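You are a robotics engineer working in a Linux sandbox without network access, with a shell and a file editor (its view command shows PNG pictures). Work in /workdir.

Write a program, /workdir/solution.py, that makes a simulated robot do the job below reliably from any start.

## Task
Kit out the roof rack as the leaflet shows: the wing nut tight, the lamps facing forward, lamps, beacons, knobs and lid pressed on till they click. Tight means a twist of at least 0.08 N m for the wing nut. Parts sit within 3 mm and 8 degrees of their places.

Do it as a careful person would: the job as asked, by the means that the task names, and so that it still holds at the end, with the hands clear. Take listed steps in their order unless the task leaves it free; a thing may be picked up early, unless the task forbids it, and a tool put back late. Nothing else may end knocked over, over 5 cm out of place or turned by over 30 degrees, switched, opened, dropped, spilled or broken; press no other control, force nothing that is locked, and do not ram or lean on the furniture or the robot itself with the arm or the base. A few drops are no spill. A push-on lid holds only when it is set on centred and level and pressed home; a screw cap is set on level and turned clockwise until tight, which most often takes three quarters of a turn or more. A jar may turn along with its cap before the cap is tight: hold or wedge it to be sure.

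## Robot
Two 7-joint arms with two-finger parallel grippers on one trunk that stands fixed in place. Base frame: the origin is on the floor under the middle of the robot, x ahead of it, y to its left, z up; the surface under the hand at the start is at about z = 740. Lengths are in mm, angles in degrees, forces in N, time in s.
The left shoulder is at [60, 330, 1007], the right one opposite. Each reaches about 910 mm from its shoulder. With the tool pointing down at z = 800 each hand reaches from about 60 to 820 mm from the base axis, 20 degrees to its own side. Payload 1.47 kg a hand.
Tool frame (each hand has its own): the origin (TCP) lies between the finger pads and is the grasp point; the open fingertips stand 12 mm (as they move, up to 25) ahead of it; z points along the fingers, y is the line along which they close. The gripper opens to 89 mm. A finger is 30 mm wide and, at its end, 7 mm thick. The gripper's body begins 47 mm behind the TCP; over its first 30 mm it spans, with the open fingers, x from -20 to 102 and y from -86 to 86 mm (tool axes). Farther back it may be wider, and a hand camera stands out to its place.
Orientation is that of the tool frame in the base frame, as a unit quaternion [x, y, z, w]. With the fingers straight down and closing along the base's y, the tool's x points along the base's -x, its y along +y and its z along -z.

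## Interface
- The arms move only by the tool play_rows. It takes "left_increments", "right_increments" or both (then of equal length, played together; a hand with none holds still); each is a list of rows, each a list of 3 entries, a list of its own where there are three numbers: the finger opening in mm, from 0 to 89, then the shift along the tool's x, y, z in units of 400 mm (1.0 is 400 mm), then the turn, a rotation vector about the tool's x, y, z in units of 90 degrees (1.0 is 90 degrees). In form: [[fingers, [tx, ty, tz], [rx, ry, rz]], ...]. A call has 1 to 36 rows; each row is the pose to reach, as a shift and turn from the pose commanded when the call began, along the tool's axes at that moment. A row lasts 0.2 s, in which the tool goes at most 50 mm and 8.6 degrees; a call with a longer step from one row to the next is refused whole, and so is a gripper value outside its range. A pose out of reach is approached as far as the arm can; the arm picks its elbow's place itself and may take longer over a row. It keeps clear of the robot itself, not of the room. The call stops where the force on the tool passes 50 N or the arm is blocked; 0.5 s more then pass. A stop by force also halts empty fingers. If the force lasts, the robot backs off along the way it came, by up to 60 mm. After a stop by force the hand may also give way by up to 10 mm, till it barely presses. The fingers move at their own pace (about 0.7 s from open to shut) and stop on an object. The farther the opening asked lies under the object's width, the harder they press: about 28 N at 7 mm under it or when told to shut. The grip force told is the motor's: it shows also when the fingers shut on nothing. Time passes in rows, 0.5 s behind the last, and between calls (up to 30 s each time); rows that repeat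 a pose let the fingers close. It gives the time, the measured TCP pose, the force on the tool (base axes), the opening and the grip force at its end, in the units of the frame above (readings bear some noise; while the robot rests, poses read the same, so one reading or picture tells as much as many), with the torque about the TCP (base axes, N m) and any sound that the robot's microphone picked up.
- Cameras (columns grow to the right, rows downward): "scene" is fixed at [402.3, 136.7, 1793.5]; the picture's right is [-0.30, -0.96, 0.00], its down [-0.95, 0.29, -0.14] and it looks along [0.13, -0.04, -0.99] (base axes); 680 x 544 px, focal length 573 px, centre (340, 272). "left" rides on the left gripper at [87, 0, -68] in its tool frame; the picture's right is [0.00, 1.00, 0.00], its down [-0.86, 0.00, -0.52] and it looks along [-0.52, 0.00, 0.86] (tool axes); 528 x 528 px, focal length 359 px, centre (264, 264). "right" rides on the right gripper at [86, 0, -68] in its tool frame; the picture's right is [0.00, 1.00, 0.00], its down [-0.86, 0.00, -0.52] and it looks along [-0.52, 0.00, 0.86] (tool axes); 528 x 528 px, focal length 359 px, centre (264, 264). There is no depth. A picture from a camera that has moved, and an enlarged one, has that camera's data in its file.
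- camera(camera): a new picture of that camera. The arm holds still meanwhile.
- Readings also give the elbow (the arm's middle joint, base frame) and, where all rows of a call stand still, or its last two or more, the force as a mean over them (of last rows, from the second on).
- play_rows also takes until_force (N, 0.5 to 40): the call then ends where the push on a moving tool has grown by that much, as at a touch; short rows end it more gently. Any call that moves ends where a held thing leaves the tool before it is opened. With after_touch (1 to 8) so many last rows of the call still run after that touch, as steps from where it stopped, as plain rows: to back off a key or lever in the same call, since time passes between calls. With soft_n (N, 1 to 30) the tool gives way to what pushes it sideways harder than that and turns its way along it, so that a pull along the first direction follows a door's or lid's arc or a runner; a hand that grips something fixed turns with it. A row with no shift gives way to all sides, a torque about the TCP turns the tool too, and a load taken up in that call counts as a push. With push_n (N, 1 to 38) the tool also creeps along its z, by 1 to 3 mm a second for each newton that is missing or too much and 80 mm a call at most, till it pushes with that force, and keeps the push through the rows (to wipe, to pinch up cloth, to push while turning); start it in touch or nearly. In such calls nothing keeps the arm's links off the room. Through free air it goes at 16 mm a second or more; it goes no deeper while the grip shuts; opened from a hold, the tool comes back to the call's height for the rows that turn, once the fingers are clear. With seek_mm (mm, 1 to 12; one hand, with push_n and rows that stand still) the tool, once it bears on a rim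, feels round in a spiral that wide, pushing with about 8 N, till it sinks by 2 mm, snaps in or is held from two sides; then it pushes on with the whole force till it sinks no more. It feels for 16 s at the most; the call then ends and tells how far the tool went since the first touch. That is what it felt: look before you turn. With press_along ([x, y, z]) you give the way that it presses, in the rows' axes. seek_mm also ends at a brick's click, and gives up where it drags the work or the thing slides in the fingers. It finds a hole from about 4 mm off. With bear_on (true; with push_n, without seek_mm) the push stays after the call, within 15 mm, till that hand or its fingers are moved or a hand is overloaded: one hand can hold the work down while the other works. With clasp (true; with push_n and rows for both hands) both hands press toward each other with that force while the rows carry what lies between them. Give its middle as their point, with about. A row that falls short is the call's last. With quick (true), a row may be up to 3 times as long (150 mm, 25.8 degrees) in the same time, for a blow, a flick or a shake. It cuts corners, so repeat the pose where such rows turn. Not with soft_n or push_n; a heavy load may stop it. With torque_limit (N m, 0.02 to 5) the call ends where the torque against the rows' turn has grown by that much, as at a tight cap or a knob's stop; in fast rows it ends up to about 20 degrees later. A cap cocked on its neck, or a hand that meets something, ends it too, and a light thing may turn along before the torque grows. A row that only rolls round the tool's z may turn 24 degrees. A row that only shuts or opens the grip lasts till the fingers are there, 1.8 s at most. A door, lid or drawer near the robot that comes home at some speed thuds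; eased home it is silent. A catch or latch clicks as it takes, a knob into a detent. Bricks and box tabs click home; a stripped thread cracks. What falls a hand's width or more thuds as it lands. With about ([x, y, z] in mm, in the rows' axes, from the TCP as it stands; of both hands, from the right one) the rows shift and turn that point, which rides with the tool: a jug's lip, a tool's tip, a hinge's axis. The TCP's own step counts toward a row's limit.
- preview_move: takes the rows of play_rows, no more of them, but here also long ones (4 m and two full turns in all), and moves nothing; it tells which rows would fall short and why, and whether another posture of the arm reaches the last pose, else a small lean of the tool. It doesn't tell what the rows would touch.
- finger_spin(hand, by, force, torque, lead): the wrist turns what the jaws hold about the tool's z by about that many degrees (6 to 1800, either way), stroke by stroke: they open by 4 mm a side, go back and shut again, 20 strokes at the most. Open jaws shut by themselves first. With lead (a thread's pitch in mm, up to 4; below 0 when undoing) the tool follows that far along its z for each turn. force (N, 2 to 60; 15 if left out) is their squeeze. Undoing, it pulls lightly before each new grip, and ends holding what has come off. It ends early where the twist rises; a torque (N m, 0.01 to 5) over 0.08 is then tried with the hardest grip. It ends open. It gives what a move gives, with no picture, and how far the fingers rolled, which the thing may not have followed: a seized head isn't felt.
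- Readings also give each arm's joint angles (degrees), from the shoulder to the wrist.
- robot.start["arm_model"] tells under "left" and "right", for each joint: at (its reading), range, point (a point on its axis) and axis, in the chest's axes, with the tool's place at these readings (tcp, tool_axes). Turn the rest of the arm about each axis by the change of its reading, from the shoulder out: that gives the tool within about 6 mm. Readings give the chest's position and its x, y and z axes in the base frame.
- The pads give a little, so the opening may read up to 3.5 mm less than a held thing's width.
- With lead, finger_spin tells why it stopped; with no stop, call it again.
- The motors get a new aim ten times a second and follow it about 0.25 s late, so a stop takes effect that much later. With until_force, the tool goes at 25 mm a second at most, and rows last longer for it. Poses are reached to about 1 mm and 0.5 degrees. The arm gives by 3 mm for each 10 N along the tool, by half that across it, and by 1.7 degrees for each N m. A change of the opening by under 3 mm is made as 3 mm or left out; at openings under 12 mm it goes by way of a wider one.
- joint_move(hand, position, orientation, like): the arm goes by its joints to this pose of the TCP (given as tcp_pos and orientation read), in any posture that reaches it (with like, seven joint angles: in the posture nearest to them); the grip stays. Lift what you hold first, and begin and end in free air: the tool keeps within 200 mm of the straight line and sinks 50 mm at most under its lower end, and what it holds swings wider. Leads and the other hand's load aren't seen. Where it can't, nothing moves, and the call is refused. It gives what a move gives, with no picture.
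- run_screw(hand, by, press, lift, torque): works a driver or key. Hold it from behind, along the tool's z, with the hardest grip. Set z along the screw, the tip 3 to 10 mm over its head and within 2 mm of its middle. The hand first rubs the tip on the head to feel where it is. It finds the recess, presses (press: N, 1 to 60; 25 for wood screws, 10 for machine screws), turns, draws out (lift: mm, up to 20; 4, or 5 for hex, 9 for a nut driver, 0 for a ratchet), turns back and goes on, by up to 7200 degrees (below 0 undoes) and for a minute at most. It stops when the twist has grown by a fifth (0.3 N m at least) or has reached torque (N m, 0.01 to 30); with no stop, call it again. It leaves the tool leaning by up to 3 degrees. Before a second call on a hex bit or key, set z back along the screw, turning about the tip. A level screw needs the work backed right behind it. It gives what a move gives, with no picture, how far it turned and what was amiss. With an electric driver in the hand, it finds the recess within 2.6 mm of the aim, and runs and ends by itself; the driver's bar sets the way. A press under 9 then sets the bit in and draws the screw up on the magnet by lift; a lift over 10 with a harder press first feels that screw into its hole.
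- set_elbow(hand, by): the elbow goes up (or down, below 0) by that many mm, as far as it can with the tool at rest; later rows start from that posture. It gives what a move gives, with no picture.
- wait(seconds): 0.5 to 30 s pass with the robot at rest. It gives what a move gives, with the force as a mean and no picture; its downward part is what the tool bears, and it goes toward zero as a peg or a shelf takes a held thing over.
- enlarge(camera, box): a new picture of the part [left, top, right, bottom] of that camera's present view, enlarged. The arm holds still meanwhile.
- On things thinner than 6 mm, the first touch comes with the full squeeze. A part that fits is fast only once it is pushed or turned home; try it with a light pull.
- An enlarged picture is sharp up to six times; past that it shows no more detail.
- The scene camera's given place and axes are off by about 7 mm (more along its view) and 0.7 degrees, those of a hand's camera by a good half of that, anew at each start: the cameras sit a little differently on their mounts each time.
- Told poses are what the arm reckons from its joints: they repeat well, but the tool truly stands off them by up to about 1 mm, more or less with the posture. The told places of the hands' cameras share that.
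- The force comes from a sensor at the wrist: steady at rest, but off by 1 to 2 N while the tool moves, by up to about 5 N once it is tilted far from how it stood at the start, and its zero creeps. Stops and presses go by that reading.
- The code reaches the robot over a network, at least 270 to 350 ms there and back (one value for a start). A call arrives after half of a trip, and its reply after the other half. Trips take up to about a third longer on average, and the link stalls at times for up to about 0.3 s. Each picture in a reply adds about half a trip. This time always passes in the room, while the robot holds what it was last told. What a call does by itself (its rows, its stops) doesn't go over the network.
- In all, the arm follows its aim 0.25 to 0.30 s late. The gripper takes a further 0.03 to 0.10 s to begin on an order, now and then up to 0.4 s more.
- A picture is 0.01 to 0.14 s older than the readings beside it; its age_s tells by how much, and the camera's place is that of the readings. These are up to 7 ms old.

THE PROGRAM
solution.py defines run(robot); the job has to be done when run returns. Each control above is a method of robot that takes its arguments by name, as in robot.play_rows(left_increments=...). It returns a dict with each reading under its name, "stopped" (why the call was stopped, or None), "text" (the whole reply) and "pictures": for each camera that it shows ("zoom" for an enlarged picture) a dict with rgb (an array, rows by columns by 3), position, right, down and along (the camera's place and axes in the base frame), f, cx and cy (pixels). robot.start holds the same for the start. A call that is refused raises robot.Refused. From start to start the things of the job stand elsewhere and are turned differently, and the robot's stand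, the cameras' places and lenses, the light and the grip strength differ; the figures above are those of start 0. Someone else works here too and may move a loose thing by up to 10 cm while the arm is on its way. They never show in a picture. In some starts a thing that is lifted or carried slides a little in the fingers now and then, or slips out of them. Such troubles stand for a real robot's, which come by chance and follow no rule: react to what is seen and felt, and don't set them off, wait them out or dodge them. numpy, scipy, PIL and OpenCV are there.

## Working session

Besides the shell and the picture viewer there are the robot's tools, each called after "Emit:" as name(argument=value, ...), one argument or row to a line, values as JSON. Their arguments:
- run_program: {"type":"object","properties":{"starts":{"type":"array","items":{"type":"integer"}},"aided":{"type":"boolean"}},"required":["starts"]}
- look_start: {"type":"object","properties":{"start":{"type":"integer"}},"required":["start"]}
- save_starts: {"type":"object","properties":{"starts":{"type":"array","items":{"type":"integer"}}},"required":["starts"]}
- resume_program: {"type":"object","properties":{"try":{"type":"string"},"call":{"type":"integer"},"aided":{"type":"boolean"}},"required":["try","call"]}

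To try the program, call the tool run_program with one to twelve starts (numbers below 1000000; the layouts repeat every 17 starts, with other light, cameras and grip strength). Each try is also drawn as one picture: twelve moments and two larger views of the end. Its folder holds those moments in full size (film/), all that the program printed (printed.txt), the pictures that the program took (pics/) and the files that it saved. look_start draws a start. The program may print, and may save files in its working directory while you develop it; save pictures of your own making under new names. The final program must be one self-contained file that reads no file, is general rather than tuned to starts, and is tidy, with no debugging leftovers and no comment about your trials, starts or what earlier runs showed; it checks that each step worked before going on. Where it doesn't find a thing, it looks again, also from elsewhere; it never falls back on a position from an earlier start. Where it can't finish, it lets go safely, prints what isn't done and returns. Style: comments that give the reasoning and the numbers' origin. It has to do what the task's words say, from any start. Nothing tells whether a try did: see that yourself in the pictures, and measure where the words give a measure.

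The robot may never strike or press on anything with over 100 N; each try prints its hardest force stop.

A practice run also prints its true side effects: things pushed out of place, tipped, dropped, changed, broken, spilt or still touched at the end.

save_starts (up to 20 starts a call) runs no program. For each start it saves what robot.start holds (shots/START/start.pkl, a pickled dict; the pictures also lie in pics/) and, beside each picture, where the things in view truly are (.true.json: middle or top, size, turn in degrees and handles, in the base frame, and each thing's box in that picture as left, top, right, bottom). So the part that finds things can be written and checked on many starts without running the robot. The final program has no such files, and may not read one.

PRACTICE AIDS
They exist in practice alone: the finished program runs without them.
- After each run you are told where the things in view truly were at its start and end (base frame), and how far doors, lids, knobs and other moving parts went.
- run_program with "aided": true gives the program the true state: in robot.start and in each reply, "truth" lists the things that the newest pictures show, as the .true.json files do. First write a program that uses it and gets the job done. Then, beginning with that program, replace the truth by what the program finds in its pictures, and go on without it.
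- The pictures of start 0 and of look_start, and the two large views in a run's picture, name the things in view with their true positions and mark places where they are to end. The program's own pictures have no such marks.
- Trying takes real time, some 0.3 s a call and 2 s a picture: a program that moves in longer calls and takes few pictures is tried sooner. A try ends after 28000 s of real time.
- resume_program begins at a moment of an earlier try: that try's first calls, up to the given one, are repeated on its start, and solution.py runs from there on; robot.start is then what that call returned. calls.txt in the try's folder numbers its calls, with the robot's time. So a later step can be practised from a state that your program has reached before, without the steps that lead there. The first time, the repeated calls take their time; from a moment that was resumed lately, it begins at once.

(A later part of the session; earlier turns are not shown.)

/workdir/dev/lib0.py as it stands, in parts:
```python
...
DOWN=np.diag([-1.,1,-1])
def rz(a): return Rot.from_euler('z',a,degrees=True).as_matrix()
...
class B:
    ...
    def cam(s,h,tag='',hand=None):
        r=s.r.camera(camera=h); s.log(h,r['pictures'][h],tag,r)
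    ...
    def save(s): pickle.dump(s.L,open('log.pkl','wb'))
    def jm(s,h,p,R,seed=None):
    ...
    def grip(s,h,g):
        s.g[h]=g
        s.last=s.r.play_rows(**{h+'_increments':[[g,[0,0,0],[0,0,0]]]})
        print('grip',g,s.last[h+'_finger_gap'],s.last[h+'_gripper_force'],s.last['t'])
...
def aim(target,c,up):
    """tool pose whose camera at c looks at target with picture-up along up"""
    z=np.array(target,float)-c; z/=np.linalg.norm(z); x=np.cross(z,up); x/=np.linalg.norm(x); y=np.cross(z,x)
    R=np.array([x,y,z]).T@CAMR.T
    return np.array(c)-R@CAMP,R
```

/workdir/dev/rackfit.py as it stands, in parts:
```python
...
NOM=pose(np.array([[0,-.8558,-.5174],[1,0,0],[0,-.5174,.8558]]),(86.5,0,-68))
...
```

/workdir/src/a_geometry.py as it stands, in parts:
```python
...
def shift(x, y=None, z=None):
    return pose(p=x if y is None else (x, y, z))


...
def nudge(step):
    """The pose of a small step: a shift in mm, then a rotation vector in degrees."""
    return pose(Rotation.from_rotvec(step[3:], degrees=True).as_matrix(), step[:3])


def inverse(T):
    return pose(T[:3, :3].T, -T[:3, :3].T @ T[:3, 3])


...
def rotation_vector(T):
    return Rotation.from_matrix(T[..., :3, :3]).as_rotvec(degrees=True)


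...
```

View /workdir/view/a.png

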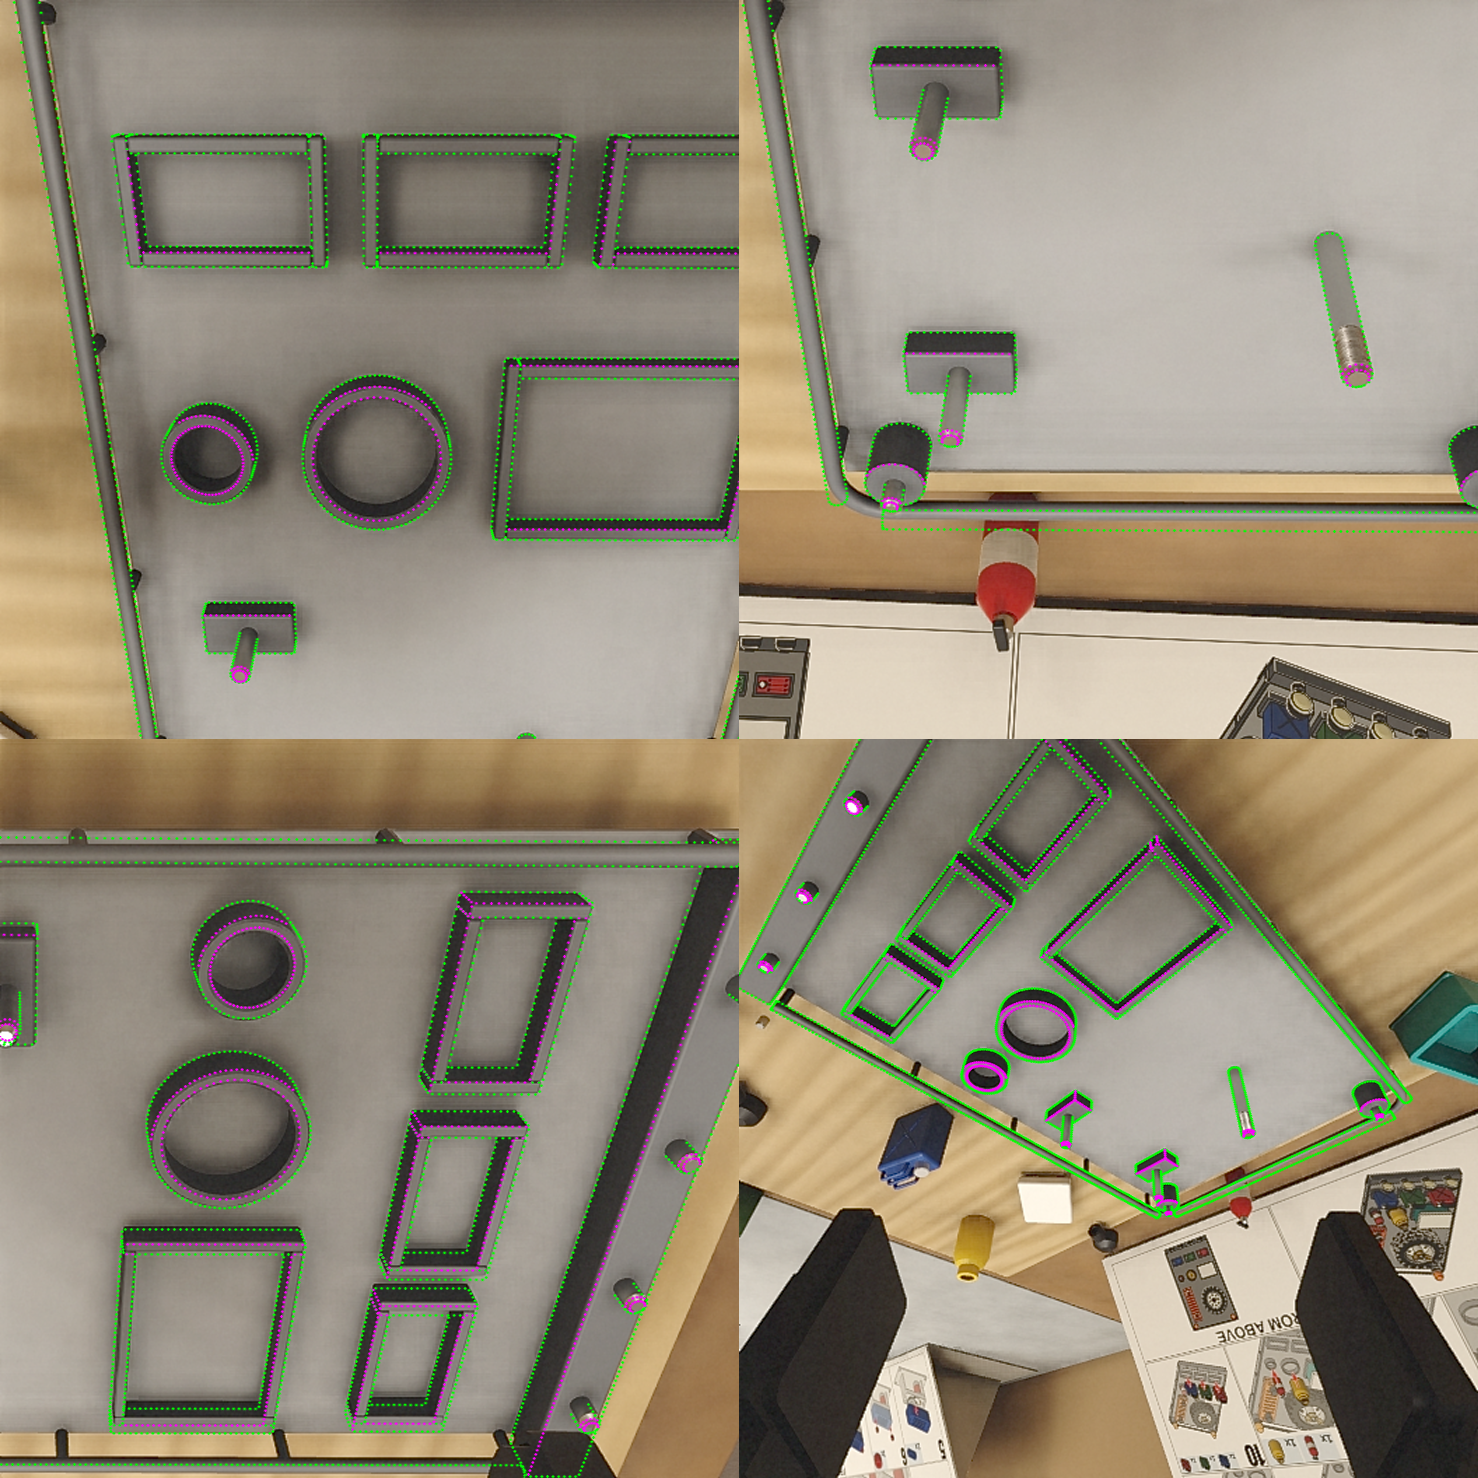

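```bash
cd /workdir/dev; export OMP_NUM_THREADS=1 OPENBLAS_NUM_THREADS=1; python3 - <<'EOF'
import json
p=json.load(open('rack.json'))
p.update(ru=129,rv=82,rh=12,rr=1.8,gr=14.2,er=8.1,rt=3)
json.dump(p,open('rack.json','w'))
EOF
python3 rackfit.py | tail -2; cat > he.py <<'EOF'
from rackfit import *
from scipy.optimize import least_squares
poses,info=pickle.load(open('rackposes.pkl','rb'))
NOM[:3,:3]=Rotation.from_matrix(NOM[:3,:3]).as_matrix()
for run in('007_start0','007_start17'):
  for h in('left','right'):
    I=[i for i,x in enumerate(info) if x[0]==run and x[1]==h]
    for src in ('cam','tool'):
        def res(x):
            K=shift(615,70,768)@nudge(x[:6]); M=NOM@nudge(x[6:]); out=[]
            for i in I:
                RC=inverse(info[i][3])@poses[i]  # rack in camera
                T=info[i][3]@inverse(NOM) if src=='cam' else info[i][4]
                Tm=K@inverse(RC)@inverse(M)
                out.append(np.r_[Tm[:3,3]-T[:3,3],rotation_vector(Tm@inverse(T))*3])
            return np.array(out)
        r=least_squares(lambda x:res(x).ravel(),np.zeros(12),loss='soft_l1',f_scale=.5)
        print(run,h,src,'rack',r.x[:6],'mount',r.x[6:],'rms',np.sqrt(np.median(res(r.x)**2,0))/[1,1,1,3,3,3])
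        if run=='007_start0' and src=='cam':
            for i,e in zip(I,res(r.x)): print('   ',info[i][2],e/[1,1,1,3,3,3],(inverse(info[i][4])@info[i][3])[:3,3]-NOM[:3,3])
EOF
python3 he.py
```

```text
0.6 0.2 support 0.725 0.252
{'su': 58.07, 'sv': 26.97, 'sr': 2.87, 'sh': 40.95, 'lu1': 17.02, 'lu2': 89.09, 'lv': -52.03, 'bl': 11.78, 'bw': 23.79, 'bh': 7.02, 'pr': 2.44, 'ph': 27.1, 'bu': 118.11, 'bv': 68.03, 'br': 6.78, 'bph': 13.03, 'bpr': 2.25, 'bpt': 19.29, 'cu': -31.97, 'cv': 42.02, 'cl': 37.08, 'cw': 55.19, 'ct': 2.9, 'chh': 6.26, 'gu': -31.97, 'gv': -18.06, 'gr': 15.17, 'gh': 8.74, 'ev': -58.06, 'er': 8.47, 'eh': 8.96, 'rt': 2.4, 'ju': -86, 'jv': 50, 'jl': 18.15, 'jw': 36.24, 'jt': 2.89, 'jh': 7.07, 'f0': -134.8, 'f1': -121.26, 'fw': 81.64, 'fh': 12.76, 'fp': -128.1, 'fv': 38.02, 'fpr': 2.45, 'fpt': 19.93, 'ru': 129.22, 'rv': 82.02, 'rh': 11.23, 'rr': 2.2}
007_start0 left cam rack [ 0.63  0.28  2.99 -0.04 -0.03  0.14] mount [ 1.52  0.25  3.03  0.11 -0.07 -0.37] rms [0.38 0.23 0.27 0.09 0.14 0.02]
    rack 0 60 [-0.29  0.02 -0.12  0.05 -0.15  0.01] [-0.37 -0.15  0.93]
    rack 0 60 [-0.33 -0.11  0.31  0.04 -0.13  0.05] [-0.68 -0.18 -0.45]
    rack 0 60 [-0.76 -0.05 -0.56 -0.01 -0.19 -0.04] [-0.49  0.   -0.27]
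    rack 45 60 [-0.48  0.51  0.38 -0.18 -0.17 -0.11] [-0.32 -0.46 -0.43]
    rack 90 60 [ 1.48  1.63 -0.27 -0.55  0.54  0.12] [-0.31 -0.5  -0.08]
    rack 90 85 [ 0.42  0.16 -0.27 -0.23  0.12  0.01] [-0.21 -0.72 -0.58]
    rack 140 70 [ 0.02 -0.05  0.12  0.01  0.05 -0.03] [ 0.44 -0.23 -0.2 ]
    rack 180 75 [ 0.21 -0.38 -0.11  0.15  0.06 -0.02] [ 0.95 -0.14 -0.45]
    rack 270 60 [ 0.47 -0.28  0.12  0.04  0.2  -0.01] [-0.39  0.46 -0.13]
    rack 315 45 [-0.07 -0.31  0.32  0.12  0.03  0.01] [-0.91  0.58 -0.13]
007_start0 left tool rack [ 0.01  0.29  2.3  -0.04 -0.02  0.2 ] mount [ 1.39  0.15  3.44  0.15 -0.06 -0.42] rms [0.44 0.33 0.37 0.1  0.16 0.05]
007_start0 right cam rack [-1.38  1.12  2.09  0.01  0.14  0.09] mount [-3.45  4.4  -2.12  0.68 -0.06 -0.22] rms [0.27 0.28 0.22 0.11 0.09 0.05]
    rack 0 60 [ 0.02  0.22  0.21 -0.11 -0.15 -0.05] [-0.42 -1.19  0.02]
    rack 0 60 [-0.56 -0.12  0.22  0.1  -0.1   0.05] [-0.32 -0.03  0.43]
    rack 0 60 [-0.52  0.06 -0.15 -0.08 -0.07 -0.06] [0.2  0.13 0.84]
    rack 45 60 [-0.27 -0.35  0.03  0.13 -0.09  0.04] [-0.38  0.95  0.23]
    rack 90 85 [-0.1  -0.55  0.64  0.13 -0.05 -0.09] [-0.44  1.22  0.44]
    rack 140 70 [ 0.49 -0.12 -0.4   0.08  0.21  0.01] [ 0.34 -0.42  0.34]
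    rack 180 75 [ 0.25 -0.28 -0.15  0.07  0.08 -0.01] [-0.35 -0.22  0.22]
    rack 270 60 [ 5.83  8.17 -6.41 -1.41  2.38  0.6 ] [-0.15 -0.01  0.65]
    rack 315 45 [-0.02  0.58  0.34 -0.17  0.02 -0.1 ] [-0.36  0.02  0.65]
007_start0 right tool rack [-1.75  0.91  4.21 -0.01  0.11  0.02] mount [-3.53  5.43 -3.58  0.72 -0.03 -0.19] rms [0.21 0.31 0.32 0.11 0.06 0.07]
007_start17 left cam rack [-1.16 -0.5   2.28  0.03 -0.    0.04] mount [ 0.24 -1.1  -0.25 -0.29  0.02 -0.44] rms [0.31 0.21 0.19 0.09 0.11 0.03]
007_start17 left tool rack [-0.83  0.09  1.81 -0.02 -0.02 -0.04] mount [ 0.64 -1.04 -0.36 -0.26 -0.09 -0.29] rms [0.3  0.28 0.3  0.14 0.07 0.08]
007_start17 right cam rack [-0.63  0.06  2.33  0.08  0.06 -0.35] mount [-0.55 -1.27 -4.93  0.03 -0.01  0.25] rms [0.31 0.29 0.19 0.1  0.08 0.04]
007_start17 right tool rack [-1.4  -0.07  3.5  -0.    0.09 -0.38] mount [-0.67 -1.03 -5.34  0.06 -0.03  0.31] rms [0.29 0.21 0.34 0.19 0.09 0.03]
```

```bash
cd /workdir; python3 - <<'EOF'
import pickle,cv2,numpy as np
L=pickle.load(open('runs/007_start0/log.pkl','rb'))
o=[(255*np.clip(L[i]['pic']['rgb'][264:,:,::-1]/160.,0,1)**.5).astype('u1') for i in (22,23,24)]
cv2.imwrite('view/a.png',cv2.resize(np.vstack(o),None,fx=1.7,fy=1.7,interpolation=cv2.INTER_CUBIC))
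EOF
```

```text
(no output)
```

View /workdir/view/a.png

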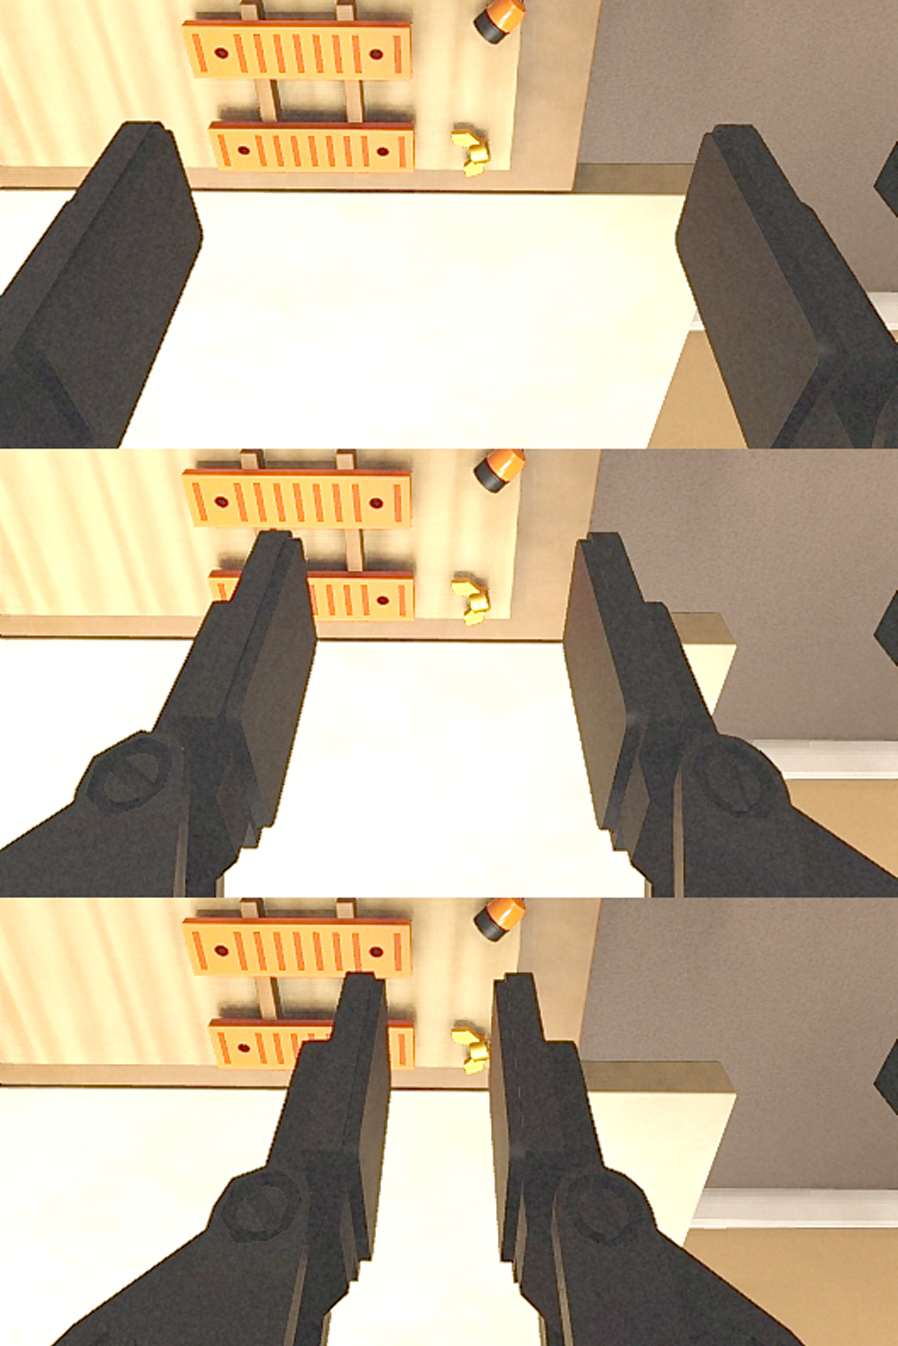

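```bash
cd /workdir
cat > solution.py <<'EOF'
import sys; sys.path.insert(0,'/workdir/dev')
from lib0 import *
def run(robot):
    sys.stdout=open('log.txt','w')
    b=B(robot)
    b.jm('right',[300,-420,1050],rz(-120)@DOWN)
    lad=max([t for t in robot.start['truth'] if t['name']=='sand ladder'],key=lambda t:t['centre'][1])['centre']
    C=np.array([lad[0]+67,lad[1]-275,770.])
    for h,sg in (('left',1),('right',-1)):
        b.grip(h,20)
        for x,y in ((480,290),(740,290),(740,70),(480,70)):
            y=sg*y-20
            p,R=aim([x,y,749],np.array([x,y,1090.]),[1,0,0])
            if b.jm(h,p,R): b.cam(h,f'top {x} {y}')
        b.grip(h,89)
        for yaw,el in ((90,75),(0,55)):
            a=np.radians(sg*yaw); e=np.radians(el)
            d=np.array([np.cos(a)*np.cos(e),np.sin(a)*np.cos(e),-np.sin(e)])
            fw=np.array([np.cos(a),np.sin(a),0])
            p,R=aim(C+fw*25,C-d*250,-fw)
            if b.jm(h,p,R): b.cam(h,f'rack {yaw} {el}')
        if h=='left': b.jm(h,[300,sg*420,1050],rz(sg*90)@DOWN)
    b.save()
EOF
```

```text
(no output)
```

Emit:
run_program(
  starts=[102,103,104,105,106,107,108,109,110],
  aided=true,
)

```text
start 102: the program ran to its end; ended at 53 s after 30 calls; force stops 0; side effects: none; picture: runs/008_start102/film.png
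truly, at the start (base frame, mm): model jerry can middle [422.0, -47.0, 763.0], turned 66.0 degrees; model jerry can middle [532.0, -260.0, 763.0], turned -6.0 degrees; model jerry can middle [589.0, -71.0, 772.0], turned 72.0 degrees; model cooler middle [736.0, 189.0, 762.0], turned -156.0 degrees; model gas bottle middle [688.0, -161.0, 772.0], turned 32.0 degrees; model fire extinguisher middle [786.0, 24.0, 763.0], turned -174.0 degrees; spare wheel middle [780.0, 351.0, 762.0], turned -158.0 degrees; sand ladder middle [547.0, 345.0, 762.0], turned -90.0 degrees; sand ladder middle [547.0, 283.0, 762.0], turned -90.0 degrees; cooler lid middle [698.0, -84.0, 755.0], turned -47.0 degrees; wing nut middle [464.0, 354.0, 755.0], turned 106.0 degrees; ladder knob middle [415.0, 66.0, 746.0], turned 115.0 degrees; ladder knob middle [499.0, 231.0, 755.0], turned 27.0 degrees; beacon middle [468.0, -67.0, 757.0], turned -149.0 degrees; beacon middle [453.0, 267.0, 757.0], turned -132.0 degrees; spot lamp middle [432.0, -100.0, 748.0], turned -164.0 degrees
truly, at the end (base frame, mm): model jerry can middle [422.0, -47.0, 763.0], turned 66.0 degrees; model jerry can middle [532.0, -260.0, 763.0], turned -6.0 degrees; model jerry can middle [589.0, -71.0, 772.0], turned 72.0 degrees; model cooler middle [736.0, 189.0, 762.0], turned -156.0 degrees; model gas bottle middle [688.0, -161.0, 772.0], turned 32.0 degrees; model fire extinguisher middle [786.0, 24.0, 763.0], turned -174.0 degrees; spare wheel middle [780.0, 351.0, 762.0], turned -158.0 degrees; sand ladder middle [547.0, 345.0, 762.0], turned -90.0 degrees; sand ladder middle [547.0, 283.0, 762.0], turned -90.0 degrees; cooler lid middle [698.0, -84.0, 755.0], turned -47.0 degrees; wing nut middle [464.0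, 354.0, 755.0], turned 106.0 degrees; ladder knob middle [415.0, 66.0, 746.0], turned 115.0 degrees; ladder knob middle [499.0, 231.0, 755.0], turned 27.0 degrees; beacon middle [453.0, 267.0, 757.0], turned -132.0 degrees; spot lamp middle [432.0, -100.0, 748.0], turned -164.0 degrees; spot lamp middle [712.0, -206.0, 757.0], turned -8.0 degrees

start 103: the program ran to its end; ended at 53 s after 30 calls; force stops 0; side effects: none; picture: runs/008_start103/film.png
truly, at the start (base frame, mm): model jerry can middle [782.0, -313.0, 763.0], turned -55.0 degrees; model jerry can middle [464.0, -203.0, 772.0], turned -13.0 degrees; model jerry can middle [497.0, -359.0, 763.0], turned -107.0 degrees; model cooler middle [666.0, -169.0, 762.0], turned 77.0 degrees; model gas bottle middle [406.0, -193.0, 772.0], turned 123.0 degrees; model fire extinguisher middle [710.0, -266.0, 772.0], turned -164.0 degrees; spare wheel middle [687.0, 303.0, 760.0], turned 112.0 degrees; sand ladder middle [497.0, 245.0, 762.0], turned -90.0 degrees; sand ladder middle [497.0, 183.0, 762.0], turned -90.0 degrees; cooler lid middle [532.0, -284.0, 755.0], turned 116.0 degrees; wing nut middle [379.0, 134.0, 746.0], turned -82.0 degrees; ladder knob middle [717.0, 61.0, 755.0], turned 82.0 degrees; ladder knob middle [452.0, 123.0, 755.0], turned 68.0 degrees; beacon middle [411.0, 182.0, 757.0], turned 112.0 degrees; beacon middle [416.0, 144.0, 757.0], turned -85.0 degrees; spot lamp middle [400.0, -257.0, 757.0], turned -133.0 degrees
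truly, at the end (base frame, mm): model jerry can middle [782.0, -313.0, 763.0], turned -55.0 degrees; model jerry can middle [464.0, -203.0, 772.0], turned -13.0 degrees; model jerry can middle [497.0, -359.0, 763.0], turned -107.0 degrees; model cooler middle [666.0, -169.0, 762.0], turned 77.0 degrees; model fire extinguisher middle [710.0, -266.0, 772.0], turned -164.0 degrees; spare wheel middle [687.0, 303.0, 760.0], turned 112.0 degrees; sand ladder middle [497.0, 245.0, 762.0], turned -90.0 degrees; sand ladder middle [497.0, 183.0, 762.0], turned -90.0 degrees; cooler lid middle [532.0, -284.0, 755.0], turned 116.0 degrees; wing nut middle [379.0, 134.0, 746.0], turned -82.0 degrees; ladder knob middle [717.0, 61.0, 755.0], turned 82.0 degrees; ladder knob middle [452.0, 123.0, 755.0], turned 68.0 degrees; beacon middle [411.0, 182.0, 757.0], turned 112.0 degrees; beacon middle [416.0, 144.0, 757.0], turned -85.0 degrees; spot lamp middle [540.0, -220.0, 757.0], turned -131.0 degrees; roof rack middle [562.0, -30.0, 780.0], turned -90.0 degrees

start 104: the program ran to its end; ended at 50 s after 30 calls; force stops 0; side effects: none; picture: runs/008_start104/film.png
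truly, at the start (base frame, mm): model jerry can middle [744.0, -146.0, 763.0], turned -5.0 degrees; model jerry can middle [463.0, -296.0, 772.0], turned 149.0 degrees; model jerry can middle [535.0, -290.0, 772.0], turned 158.0 degrees; model cooler middle [598.0, -228.0, 762.0], turned 81.0 degrees; model gas bottle middle [718.0, -203.0, 772.0], turned -154.0 degrees; model fire extinguisher middle [474.0, -144.0, 772.0], turned 113.0 degrees; spare wheel middle [718.0, 284.0, 762.0], turned -13.0 degrees; sand ladder middle [497.0, 245.0, 762.0], turned -90.0 degrees; sand ladder middle [497.0, 183.0, 762.0], turned -90.0 degrees; cooler lid middle [380.0, -261.0, 751.0], turned 78.0 degrees; wing nut middle [607.0, 111.0, 755.0], turned -76.0 degrees; ladder knob middle [721.0, 91.0, 755.0], turned -149.0 degrees; ladder knob middle [363.0, 127.0, 746.0], turned 89.0 degrees; beacon middle [473.0, 89.0, 757.0], turned 19.0 degrees; beacon middle [695.0, 157.0, 757.0], turned -162.0 degrees; spot lamp middle [619.0, -159.0, 757.0], turned -152.0 degrees
truly, at the end (base frame, mm): model jerry can middle [744.0, -146.0, 763.0], turned -5.0 degrees; model jerry can middle [463.0, -296.0, 772.0], turned 149.0 degrees; model jerry can middle [535.0, -290.0, 772.0], turned 158.0 degrees; model cooler middle [598.0, -228.0, 762.0], turned 81.0 degrees; model gas bottle middle [718.0, -203.0, 772.0], turned -154.0 degrees; model fire extinguisher middle [474.0, -144.0, 772.0], turned 113.0 degrees; spare wheel middle [718.0, 284.0, 762.0], turned -13.0 degrees; sand ladder middle [497.0, 245.0, 762.0], turned -90.0 degrees; sand ladder middle [497.0, 183.0, 762.0], turned -90.0 degrees; cooler lid middle [380.0, -261.0, 751.0], turned 78.0 degrees; wing nut middle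 [607.0, 111.0, 755.0], turned -76.0 degrees; ladder knob middle [721.0, 91.0, 755.0], turned -149.0 degrees; ladder knob middle [363.0, 127.0, 746.0], turned 89.0 degrees; beacon middle [473.0, 89.0, 757.0], turned 19.0 degrees; beacon middle [695.0, 157.0, 757.0], turned -162.0 degrees; spot lamp middle [619.0, -159.0, 757.0], turned -152.0 degrees

start 105: the program ran to its end; ended at 52 s after 30 calls; force stops 0; side effects: none; picture: runs/008_start105/film.png
truly, at the start (base frame, mm): model jerry can middle [612.0, 109.0, 772.0], turned 158.0 degrees; model jerry can middle [397.0, -189.0, 772.0], turned -170.0 degrees; model jerry can middle [468.0, -355.0, 767.0], turned -107.0 degrees; model cooler middle [580.0, -202.0, 762.0], turned -24.0 degrees; model gas bottle middle [709.0, -208.0, 772.0], turned -95.0 degrees; model fire extinguisher middle [478.0, -264.0, 772.0], turned -164.0 degrees; spare wheel middle [654.0, 288.0, 762.0], turned -159.0 degrees; sand ladder middle [497.0, 245.0, 762.0], turned -90.0 degrees; sand ladder middle [497.0, 183.0, 762.0], turned -90.0 degrees; cooler lid middle [387.0, -298.0, 753.0], turned 70.0 degrees; wing nut middle [729.0, -37.0, 751.0], turned 153.0 degrees; ladder knob middle [747.0, 21.0, 746.0], turned 93.0 degrees; ladder knob middle [522.0, 148.0, 755.0], turned -90.0 degrees; beacon middle [583.0, 167.0, 757.0], turned 87.0 degrees; beacon middle [447.0, 291.0, 748.0], turned -10.0 degrees; spot lamp middle [371.0, 46.0, 748.0], turned 163.0 degrees
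truly, at the end (base frame, mm): model jerry can middle [612.0, 109.0, 772.0], turned 158.0 degrees; model jerry can middle [468.0, -355.0, 767.0], turned -107.0 degrees; model cooler middle [580.0, -202.0, 762.0], turned -24.0 degrees; model gas bottle middle [709.0, -208.0, 772.0], turned -95.0 degrees; spare wheel middle [654.0, 288.0, 762.0], turned -159.0 degrees; sand ladder middle [497.0, 245.0, 762.0], turned -90.0 degrees; sand ladder middle [497.0, 183.0, 762.0], turned -90.0 degrees; cooler lid middle [387.0, -298.0, 753.0], turned 70.0 degrees; wing nut middle [729.0, -37.0, 751.0], turned 153.0 degrees; ladder knob middle [747.0, 21.0, 746.0], turned 93.0 degrees; ladder knob middle [522.0, 148.0, 755.0], turned -90.0 degrees; beacon middle [583.0, 167.0, 757.0], turned 87.0 degrees; beacon middle [447.0, 291.0, 748.0], turned -10.0 degrees; spot lamp middle [371.0, 46.0, 748.0], turned 163.0 degrees; spot lamp middle [553.0, -258.0, 757.0], turned -47.0 degrees; spot lamp middle [715.0, -146.0, 757.0], turned 130.0 degrees

start 106: the program ran to its end; ended at 54 s after 30 calls; force stops 0; side effects: none; picture: runs/008_start106/film.png
truly, at the start (base frame, mm): model jerry can middle [500.0, -205.0, 772.0], turned -153.0 degrees; model jerry can middle [853.0, -76.0, 757.0], turned 157.0 degrees; model jerry can middle [731.0, -147.0, 772.0], turned 78.0 degrees; model cooler middle [482.0, 39.0, 760.0], turned 156.0 degrees; model gas bottle middle [693.0, -304.0, 772.0], turned -166.0 degrees; model fire extinguisher middle [877.0, -286.0, 763.0], turned 62.0 degrees; spare wheel middle [767.0, 284.0, 762.0], turned 16.0 degrees; sand ladder middle [597.0, 245.0, 762.0], turned -90.0 degrees; sand ladder middle [597.0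, 183.0, 762.0], turned -90.0 degrees; cooler lid middle [595.0, -272.0, 755.0], turned -157.0 degrees; wing nut middle [829.0, 192.0, 749.0], turned -85.0 degrees; ladder knob middle [525.0, 293.0, 746.0], turned -65.0 degrees; ladder knob middle [744.0, 90.0, 755.0], turned 109.0 degrees; beacon middle [850.0, 19.0, 748.0], turned -100.0 degrees; beacon middle [509.0, -154.0, 757.0], turned -54.0 degrees; spot lamp middle [622.0, -364.0, 748.0], turned 123.0 degrees
truly, at the end (base frame, mm): model jerry can middle [500.0, -205.0, 772.0], turned -153.0 degrees; model jerry can middle [853.0, -76.0, 757.0], turned 157.0 degrees; model jerry can middle [731.0, -147.0, 772.0], turned 78.0 degrees; model cooler middle [482.0, 39.0, 760.0], turned 156.0 degrees; model fire extinguisher middle [877.0, -286.0, 763.0], turned 62.0 degrees; spare wheel middle [767.0, 284.0, 762.0], turned 16.0 degrees; sand ladder middle [597.0, 245.0, 762.0], turned -90.0 degrees; sand ladder middle [597.0, 183.0, 762.0], turned -90.0 degrees; wing nut middle [829.0, 192.0, 749.0], turned -85.0 degrees; ladder knob middle [525.0, 293.0, 746.0], turned -65.0 degrees; ladder knob middle [744.0, 90.0, 755.0], turned 109.0 degrees; beacon middle [850.0, 19.0, 748.0], turned -100.0 degrees; beacon middle [509.0, -154.0, 757.0], turned -54.0 degrees; spot lamp middle [700.0, -199.0, 757.0], turned 86.0 degrees; spot lamp middle [481.0, -78.0, 748.0], turned -156.0 degrees; spot lamp middle [643.0, -156.0, 757.0], turned 27.0 degrees

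start 107: the program ran to its end; ended at 50 s after 30 calls; force stops 0; side effects: none; picture: runs/008_start107/film.png
truly, at the start (base frame, mm): model jerry can middle [799.0, -48.0, 748.0], turned -155.0 degrees; model jerry can middle [770.0, -116.0, 772.0], turned -71.0 degrees; model jerry can middle [565.0, -200.0, 772.0], turned 47.0 degrees; model cooler middle [535.0, -111.0, 762.0], turned -174.0 degrees; model gas bottle middle [702.0, -160.0, 772.0], turned 76.0 degrees; model fire extinguisher middle [837.0, -250.0, 763.0], turned -135.0 degrees; spare wheel middle [745.0, 186.0, 764.0], turned -54.0 degrees; sand ladder middle [547.0, 295.0, 762.0], turned -90.0 degrees; sand ladder middle [547.0, 233.0, 762.0], turned -90.0 degrees; cooler lid middle [673.0, -222.0, 755.0], turned -78.0 degrees; wing nut middle [521.0, 182.0, 755.0], turned 102.0 degrees; ladder knob middle [649.0, 190.0, 755.0], turned 77.0 degrees; ladder knob middle [412.0, 118.0, 746.0], turned 22.0 degrees; beacon middle [640.0, 148.0, 757.0], turned -168.0 degrees; beacon middle [792.0, 21.0, 748.0], turned 11.0 degrees; spot lamp middle [431.0, -110.0, 750.0], turned 19.0 degrees
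truly, at the end (base frame, mm): model jerry can middle [799.0, -48.0, 748.0], turned -155.0 degrees; model jerry can middle [770.0, -116.0, 772.0], turned -71.0 degrees; model cooler middle [535.0, -111.0, 762.0], turned -174.0 degrees; model gas bottle middle [702.0, -160.0, 772.0], turned 76.0 degrees; model fire extinguisher middle [837.0, -250.0, 763.0], turned -135.0 degrees; spare wheel middle [745.0, 186.0, 764.0], turned -54.0 degrees; sand ladder middle [547.0, 295.0, 762.0], turned -90.0 degrees; sand ladder middle [547.0, 233.0, 762.0], turned -90.0 degrees; cooler lid middle [673.0, -222.0, 755.0], turned -78.0 degrees; wing nut middle [521.0, 182.0, 755.0], turned 102.0 degrees; ladder knob middle [649.0, 190.0, 755.0], turned 77.0 degrees; ladder knob middle [412.0, 118.0, 746.0], turned 22.0 degrees; beacon middle [640.0, 148.0, 757.0], turned -168.0 degrees; beacon middle [792.0, 21.0, 748.0], turned 11.0 degrees; spot lamp middle [431.0, -110.0, 750.0], turned 19.0 degrees; spot lamp middle [598.0, 137.0, 757.0], turned -124.0 degrees

start 108: the program ran to its end; ended at 49 s after 30 calls; force stops 0; side effects: none; picture: runs/008_start108/film.png
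truly, at the start (base frame, mm): model jerry can middle [630.0, -394.0, 763.0], turned 0.0 degrees; model jerry can middle [710.0, -317.0, 772.0], turned 108.0 degrees; model jerry can middle [474.0, -327.0, 772.0], turned 173.0 degrees; model cooler middle [560.0, -256.0, 762.0], turned -123.0 degrees; model gas bottle middle [527.0, 45.0, 772.0], turned 108.0 degrees; model fire extinguisher middle [745.0, -47.0, 752.0], turned -178.0 degrees; spare wheel middle [654.0, 198.0, 764.0], turned 170.0 degrees; sand ladder middle [497.0, 195.0, 762.0], turned -90.0 degrees; sand ladder middle [497.0, 133.0, 762.0], turned -90.0 degrees; cooler lid middle [563.0, -346.0, 755.0], turned -47.0 degrees; wing nut middle [705.0, -235.0, 755.0], turned -88.0 degrees; ladder knob middle [642.0, 46.0, 755.0], turned 88.0 degrees; ladder knob middle [686.0, 78.0, 755.0], turned -116.0 degrees; beacon middle [711.0, 122.0, 757.0], turned 64.0 degrees; beacon middle [365.0, 107.0, 748.0], turned 152.0 degrees; spot lamp middle [401.0, -152.0, 757.0], turned 105.0 degrees
truly, at the end (base frame, mm): model jerry can middle [630.0, -394.0, 763.0], turned 0.0 degrees; model jerry can middle [710.0, -317.0, 772.0], turned 108.0 degrees; model jerry can middle [474.0, -327.0, 772.0], turned 173.0 degrees; model cooler middle [560.0, -256.0, 762.0], turned -123.0 degrees; model gas bottle middle [527.0, 45.0, 772.0], turned 108.0 degrees; model fire extinguisher middle [745.0, -47.0, 752.0], turned -178.0 degrees; spare wheel middle [654.0, 198.0, 764.0], turned 170.0 degrees; sand ladder middle [497.0, 195.0, 762.0], turned -90.0 degrees; sand ladder middle [497.0, 133.0, 762.0], turned -90.0 degrees; cooler lid middle [563.0, -346.0, 755.0], turned -47.0 degrees; wing nut middle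 [705.0, -235.0, 755.0], turned -88.0 degrees; ladder knob middle [642.0, 46.0, 755.0], turned 88.0 degrees; ladder knob middle [686.0, 78.0, 755.0], turned -116.0 degrees; beacon middle [711.0, 122.0, 757.0], turned 64.0 degrees; beacon middle [365.0, 107.0, 748.0], turned 152.0 degrees; spot lamp middle [637.0, -242.0, 757.0], turned -104.0 degrees

start 109: the program ran to its end; ended at 53 s after 30 calls; force stops 0; side effects: none; picture: runs/008_start109/film.png
truly, at the start (base frame, mm): model jerry can middle [660.0, 12.0, 772.0], turned -84.0 degrees; model jerry can middle [492.0, -315.0, 772.0], turned -169.0 degrees; model jerry can middle [368.0, -233.0, 763.0], turned 119.0 degrees; model cooler middle [732.0, -307.0, 760.0], turned -49.0 degrees; model gas bottle middle [713.0, 21.0, 772.0], turned 77.0 degrees; model fire extinguisher middle [472.0, -406.0, 772.0], turned 154.0 degrees; spare wheel middle [637.0, 170.0, 764.0], turned -9.0 degrees; sand ladder middle [497.0, 145.0, 762.0], turned -90.0 degrees; sand ladder middle [497.0, 83.0, 762.0], turned -90.0 degrees; cooler lid middle [549.0, -374.0, 755.0], turned 33.0 degrees; wing nut middle [623.0, 53.0, 755.0], turned -48.0 degrees; ladder knob middle [373.0, -73.0, 746.0], turned 153.0 degrees; ladder knob middle [497.0, -8.0, 755.0], turned 60.0 degrees; beacon middle [490.0, 193.0, 748.0], turned -7.0 degrees; beacon middle [406.0, -182.0, 757.0], turned -162.0 degrees; spot lamp middle [576.0, -457.0, 748.0], turned 159.0 degrees
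truly, at the end (base frame, mm): model jerry can middle [660.0, 12.0, 772.0], turned -84.0 degrees; model jerry can middle [368.0, -233.0, 763.0], turned 119.0 degrees; model cooler middle [732.0, -307.0, 760.0], turned -49.0 degrees; model gas bottle middle [713.0, 21.0, 772.0], turned 77.0 degrees; spare wheel middle [637.0, 170.0, 764.0], turned -9.0 degrees; sand ladder middle [497.0, 145.0, 762.0], turned -90.0 degrees; sand ladder middle [497.0, 83.0, 762.0], turned -90.0 degrees; cooler lid middle [549.0, -374.0, 755.0], turned 33.0 degrees; wing nut middle [623.0, 53.0, 755.0], turned -48.0 degrees; ladder knob middle [373.0, -73.0, 746.0], turned 153.0 degrees; ladder knob middle [497.0, -8.0, 755.0], turned 60.0 degrees; beacon middle [490.0, 193.0, 748.0], turned -7.0 degrees; beacon middle [406.0, -182.0, 757.0], turned -162.0 degrees; spot lamp middle [576.0, -457.0, 748.0], turned 159.0 degrees; spot lamp middle [630.0, -272.0, 757.0], turned -139.0 degrees; spot lamp middle [716.0, -394.0, 757.0], turned 105.0 degrees

start 110: the program ran to its end; ended at 51 s after 30 calls; force stops 0; side effects: none; picture: runs/008_start110/film.png
truly, at the start (base frame, mm): model jerry can middle [764.0, -279.0, 772.0], turned 149.0 degrees; model jerry can middle [539.0, -307.0, 763.0], turned 158.0 degrees; model jerry can middle [765.0, -176.0, 772.0], turned 160.0 degrees; model cooler middle [623.0, -173.0, 762.0], turned -123.0 degrees; model gas bottle middle [567.0, -254.0, 772.0], turned 159.0 degrees; model fire extinguisher middle [686.0, -203.0, 772.0], turned 35.0 degrees; spare wheel middle [684.0, 344.0, 761.0], turned -37.0 degrees; sand ladder middle [547.0, 295.0, 762.0], turned -90.0 degrees; sand ladder middle [547.0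, 233.0, 762.0], turned -90.0 degrees; cooler lid middle [776.0, -116.0, 754.0], turned -109.0 degrees; wing nut middle [738.0, 142.0, 755.0], turned 11.0 degrees; ladder knob middle [807.0, 95.0, 746.0], turned 62.0 degrees; ladder knob middle [690.0, -92.0, 755.0], turned 155.0 degrees; beacon middle [568.0, -87.0, 757.0], turned 177.0 degrees; beacon middle [416.0, -52.0, 748.0], turned 136.0 degrees; spot lamp middle [451.0, -147.0, 757.0], turned 167.0 degrees
truly, at the end (base frame, mm): model jerry can middle [764.0, -279.0, 772.0], turned 149.0 degrees; model jerry can middle [765.0, -176.0, 772.0], turned 160.0 degrees; model cooler middle [623.0, -173.0, 762.0], turned -123.0 degrees; model fire extinguisher middle [686.0, -203.0, 772.0], turned 35.0 degrees; spare wheel middle [684.0, 344.0, 761.0], turned -37.0 degrees; sand ladder middle [547.0, 295.0, 762.0], turned -90.0 degrees; sand ladder middle [547.0, 233.0, 762.0], turned -90.0 degrees; cooler lid middle [776.0, -116.0, 754.0], turned -109.0 degrees; wing nut middle [738.0, 142.0, 755.0], turned 11.0 degrees; ladder knob middle [807.0, 95.0, 746.0], turned 62.0 degrees; ladder knob middle [690.0, -92.0, 755.0], turned 155.0 degrees; beacon middle [568.0, -87.0, 757.0], turned 177.0 degrees; beacon middle [416.0, -52.0, 748.0], turned 136.0 degrees; spot lamp middle [451.0, -147.0, 757.0], turned 167.0 degrees; spot lamp middle [418.0, -258.0, 748.0], turned -109.0 degrees; spot lamp middle [556.0, -133.0, 757.0], turned -22.0 degrees
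```

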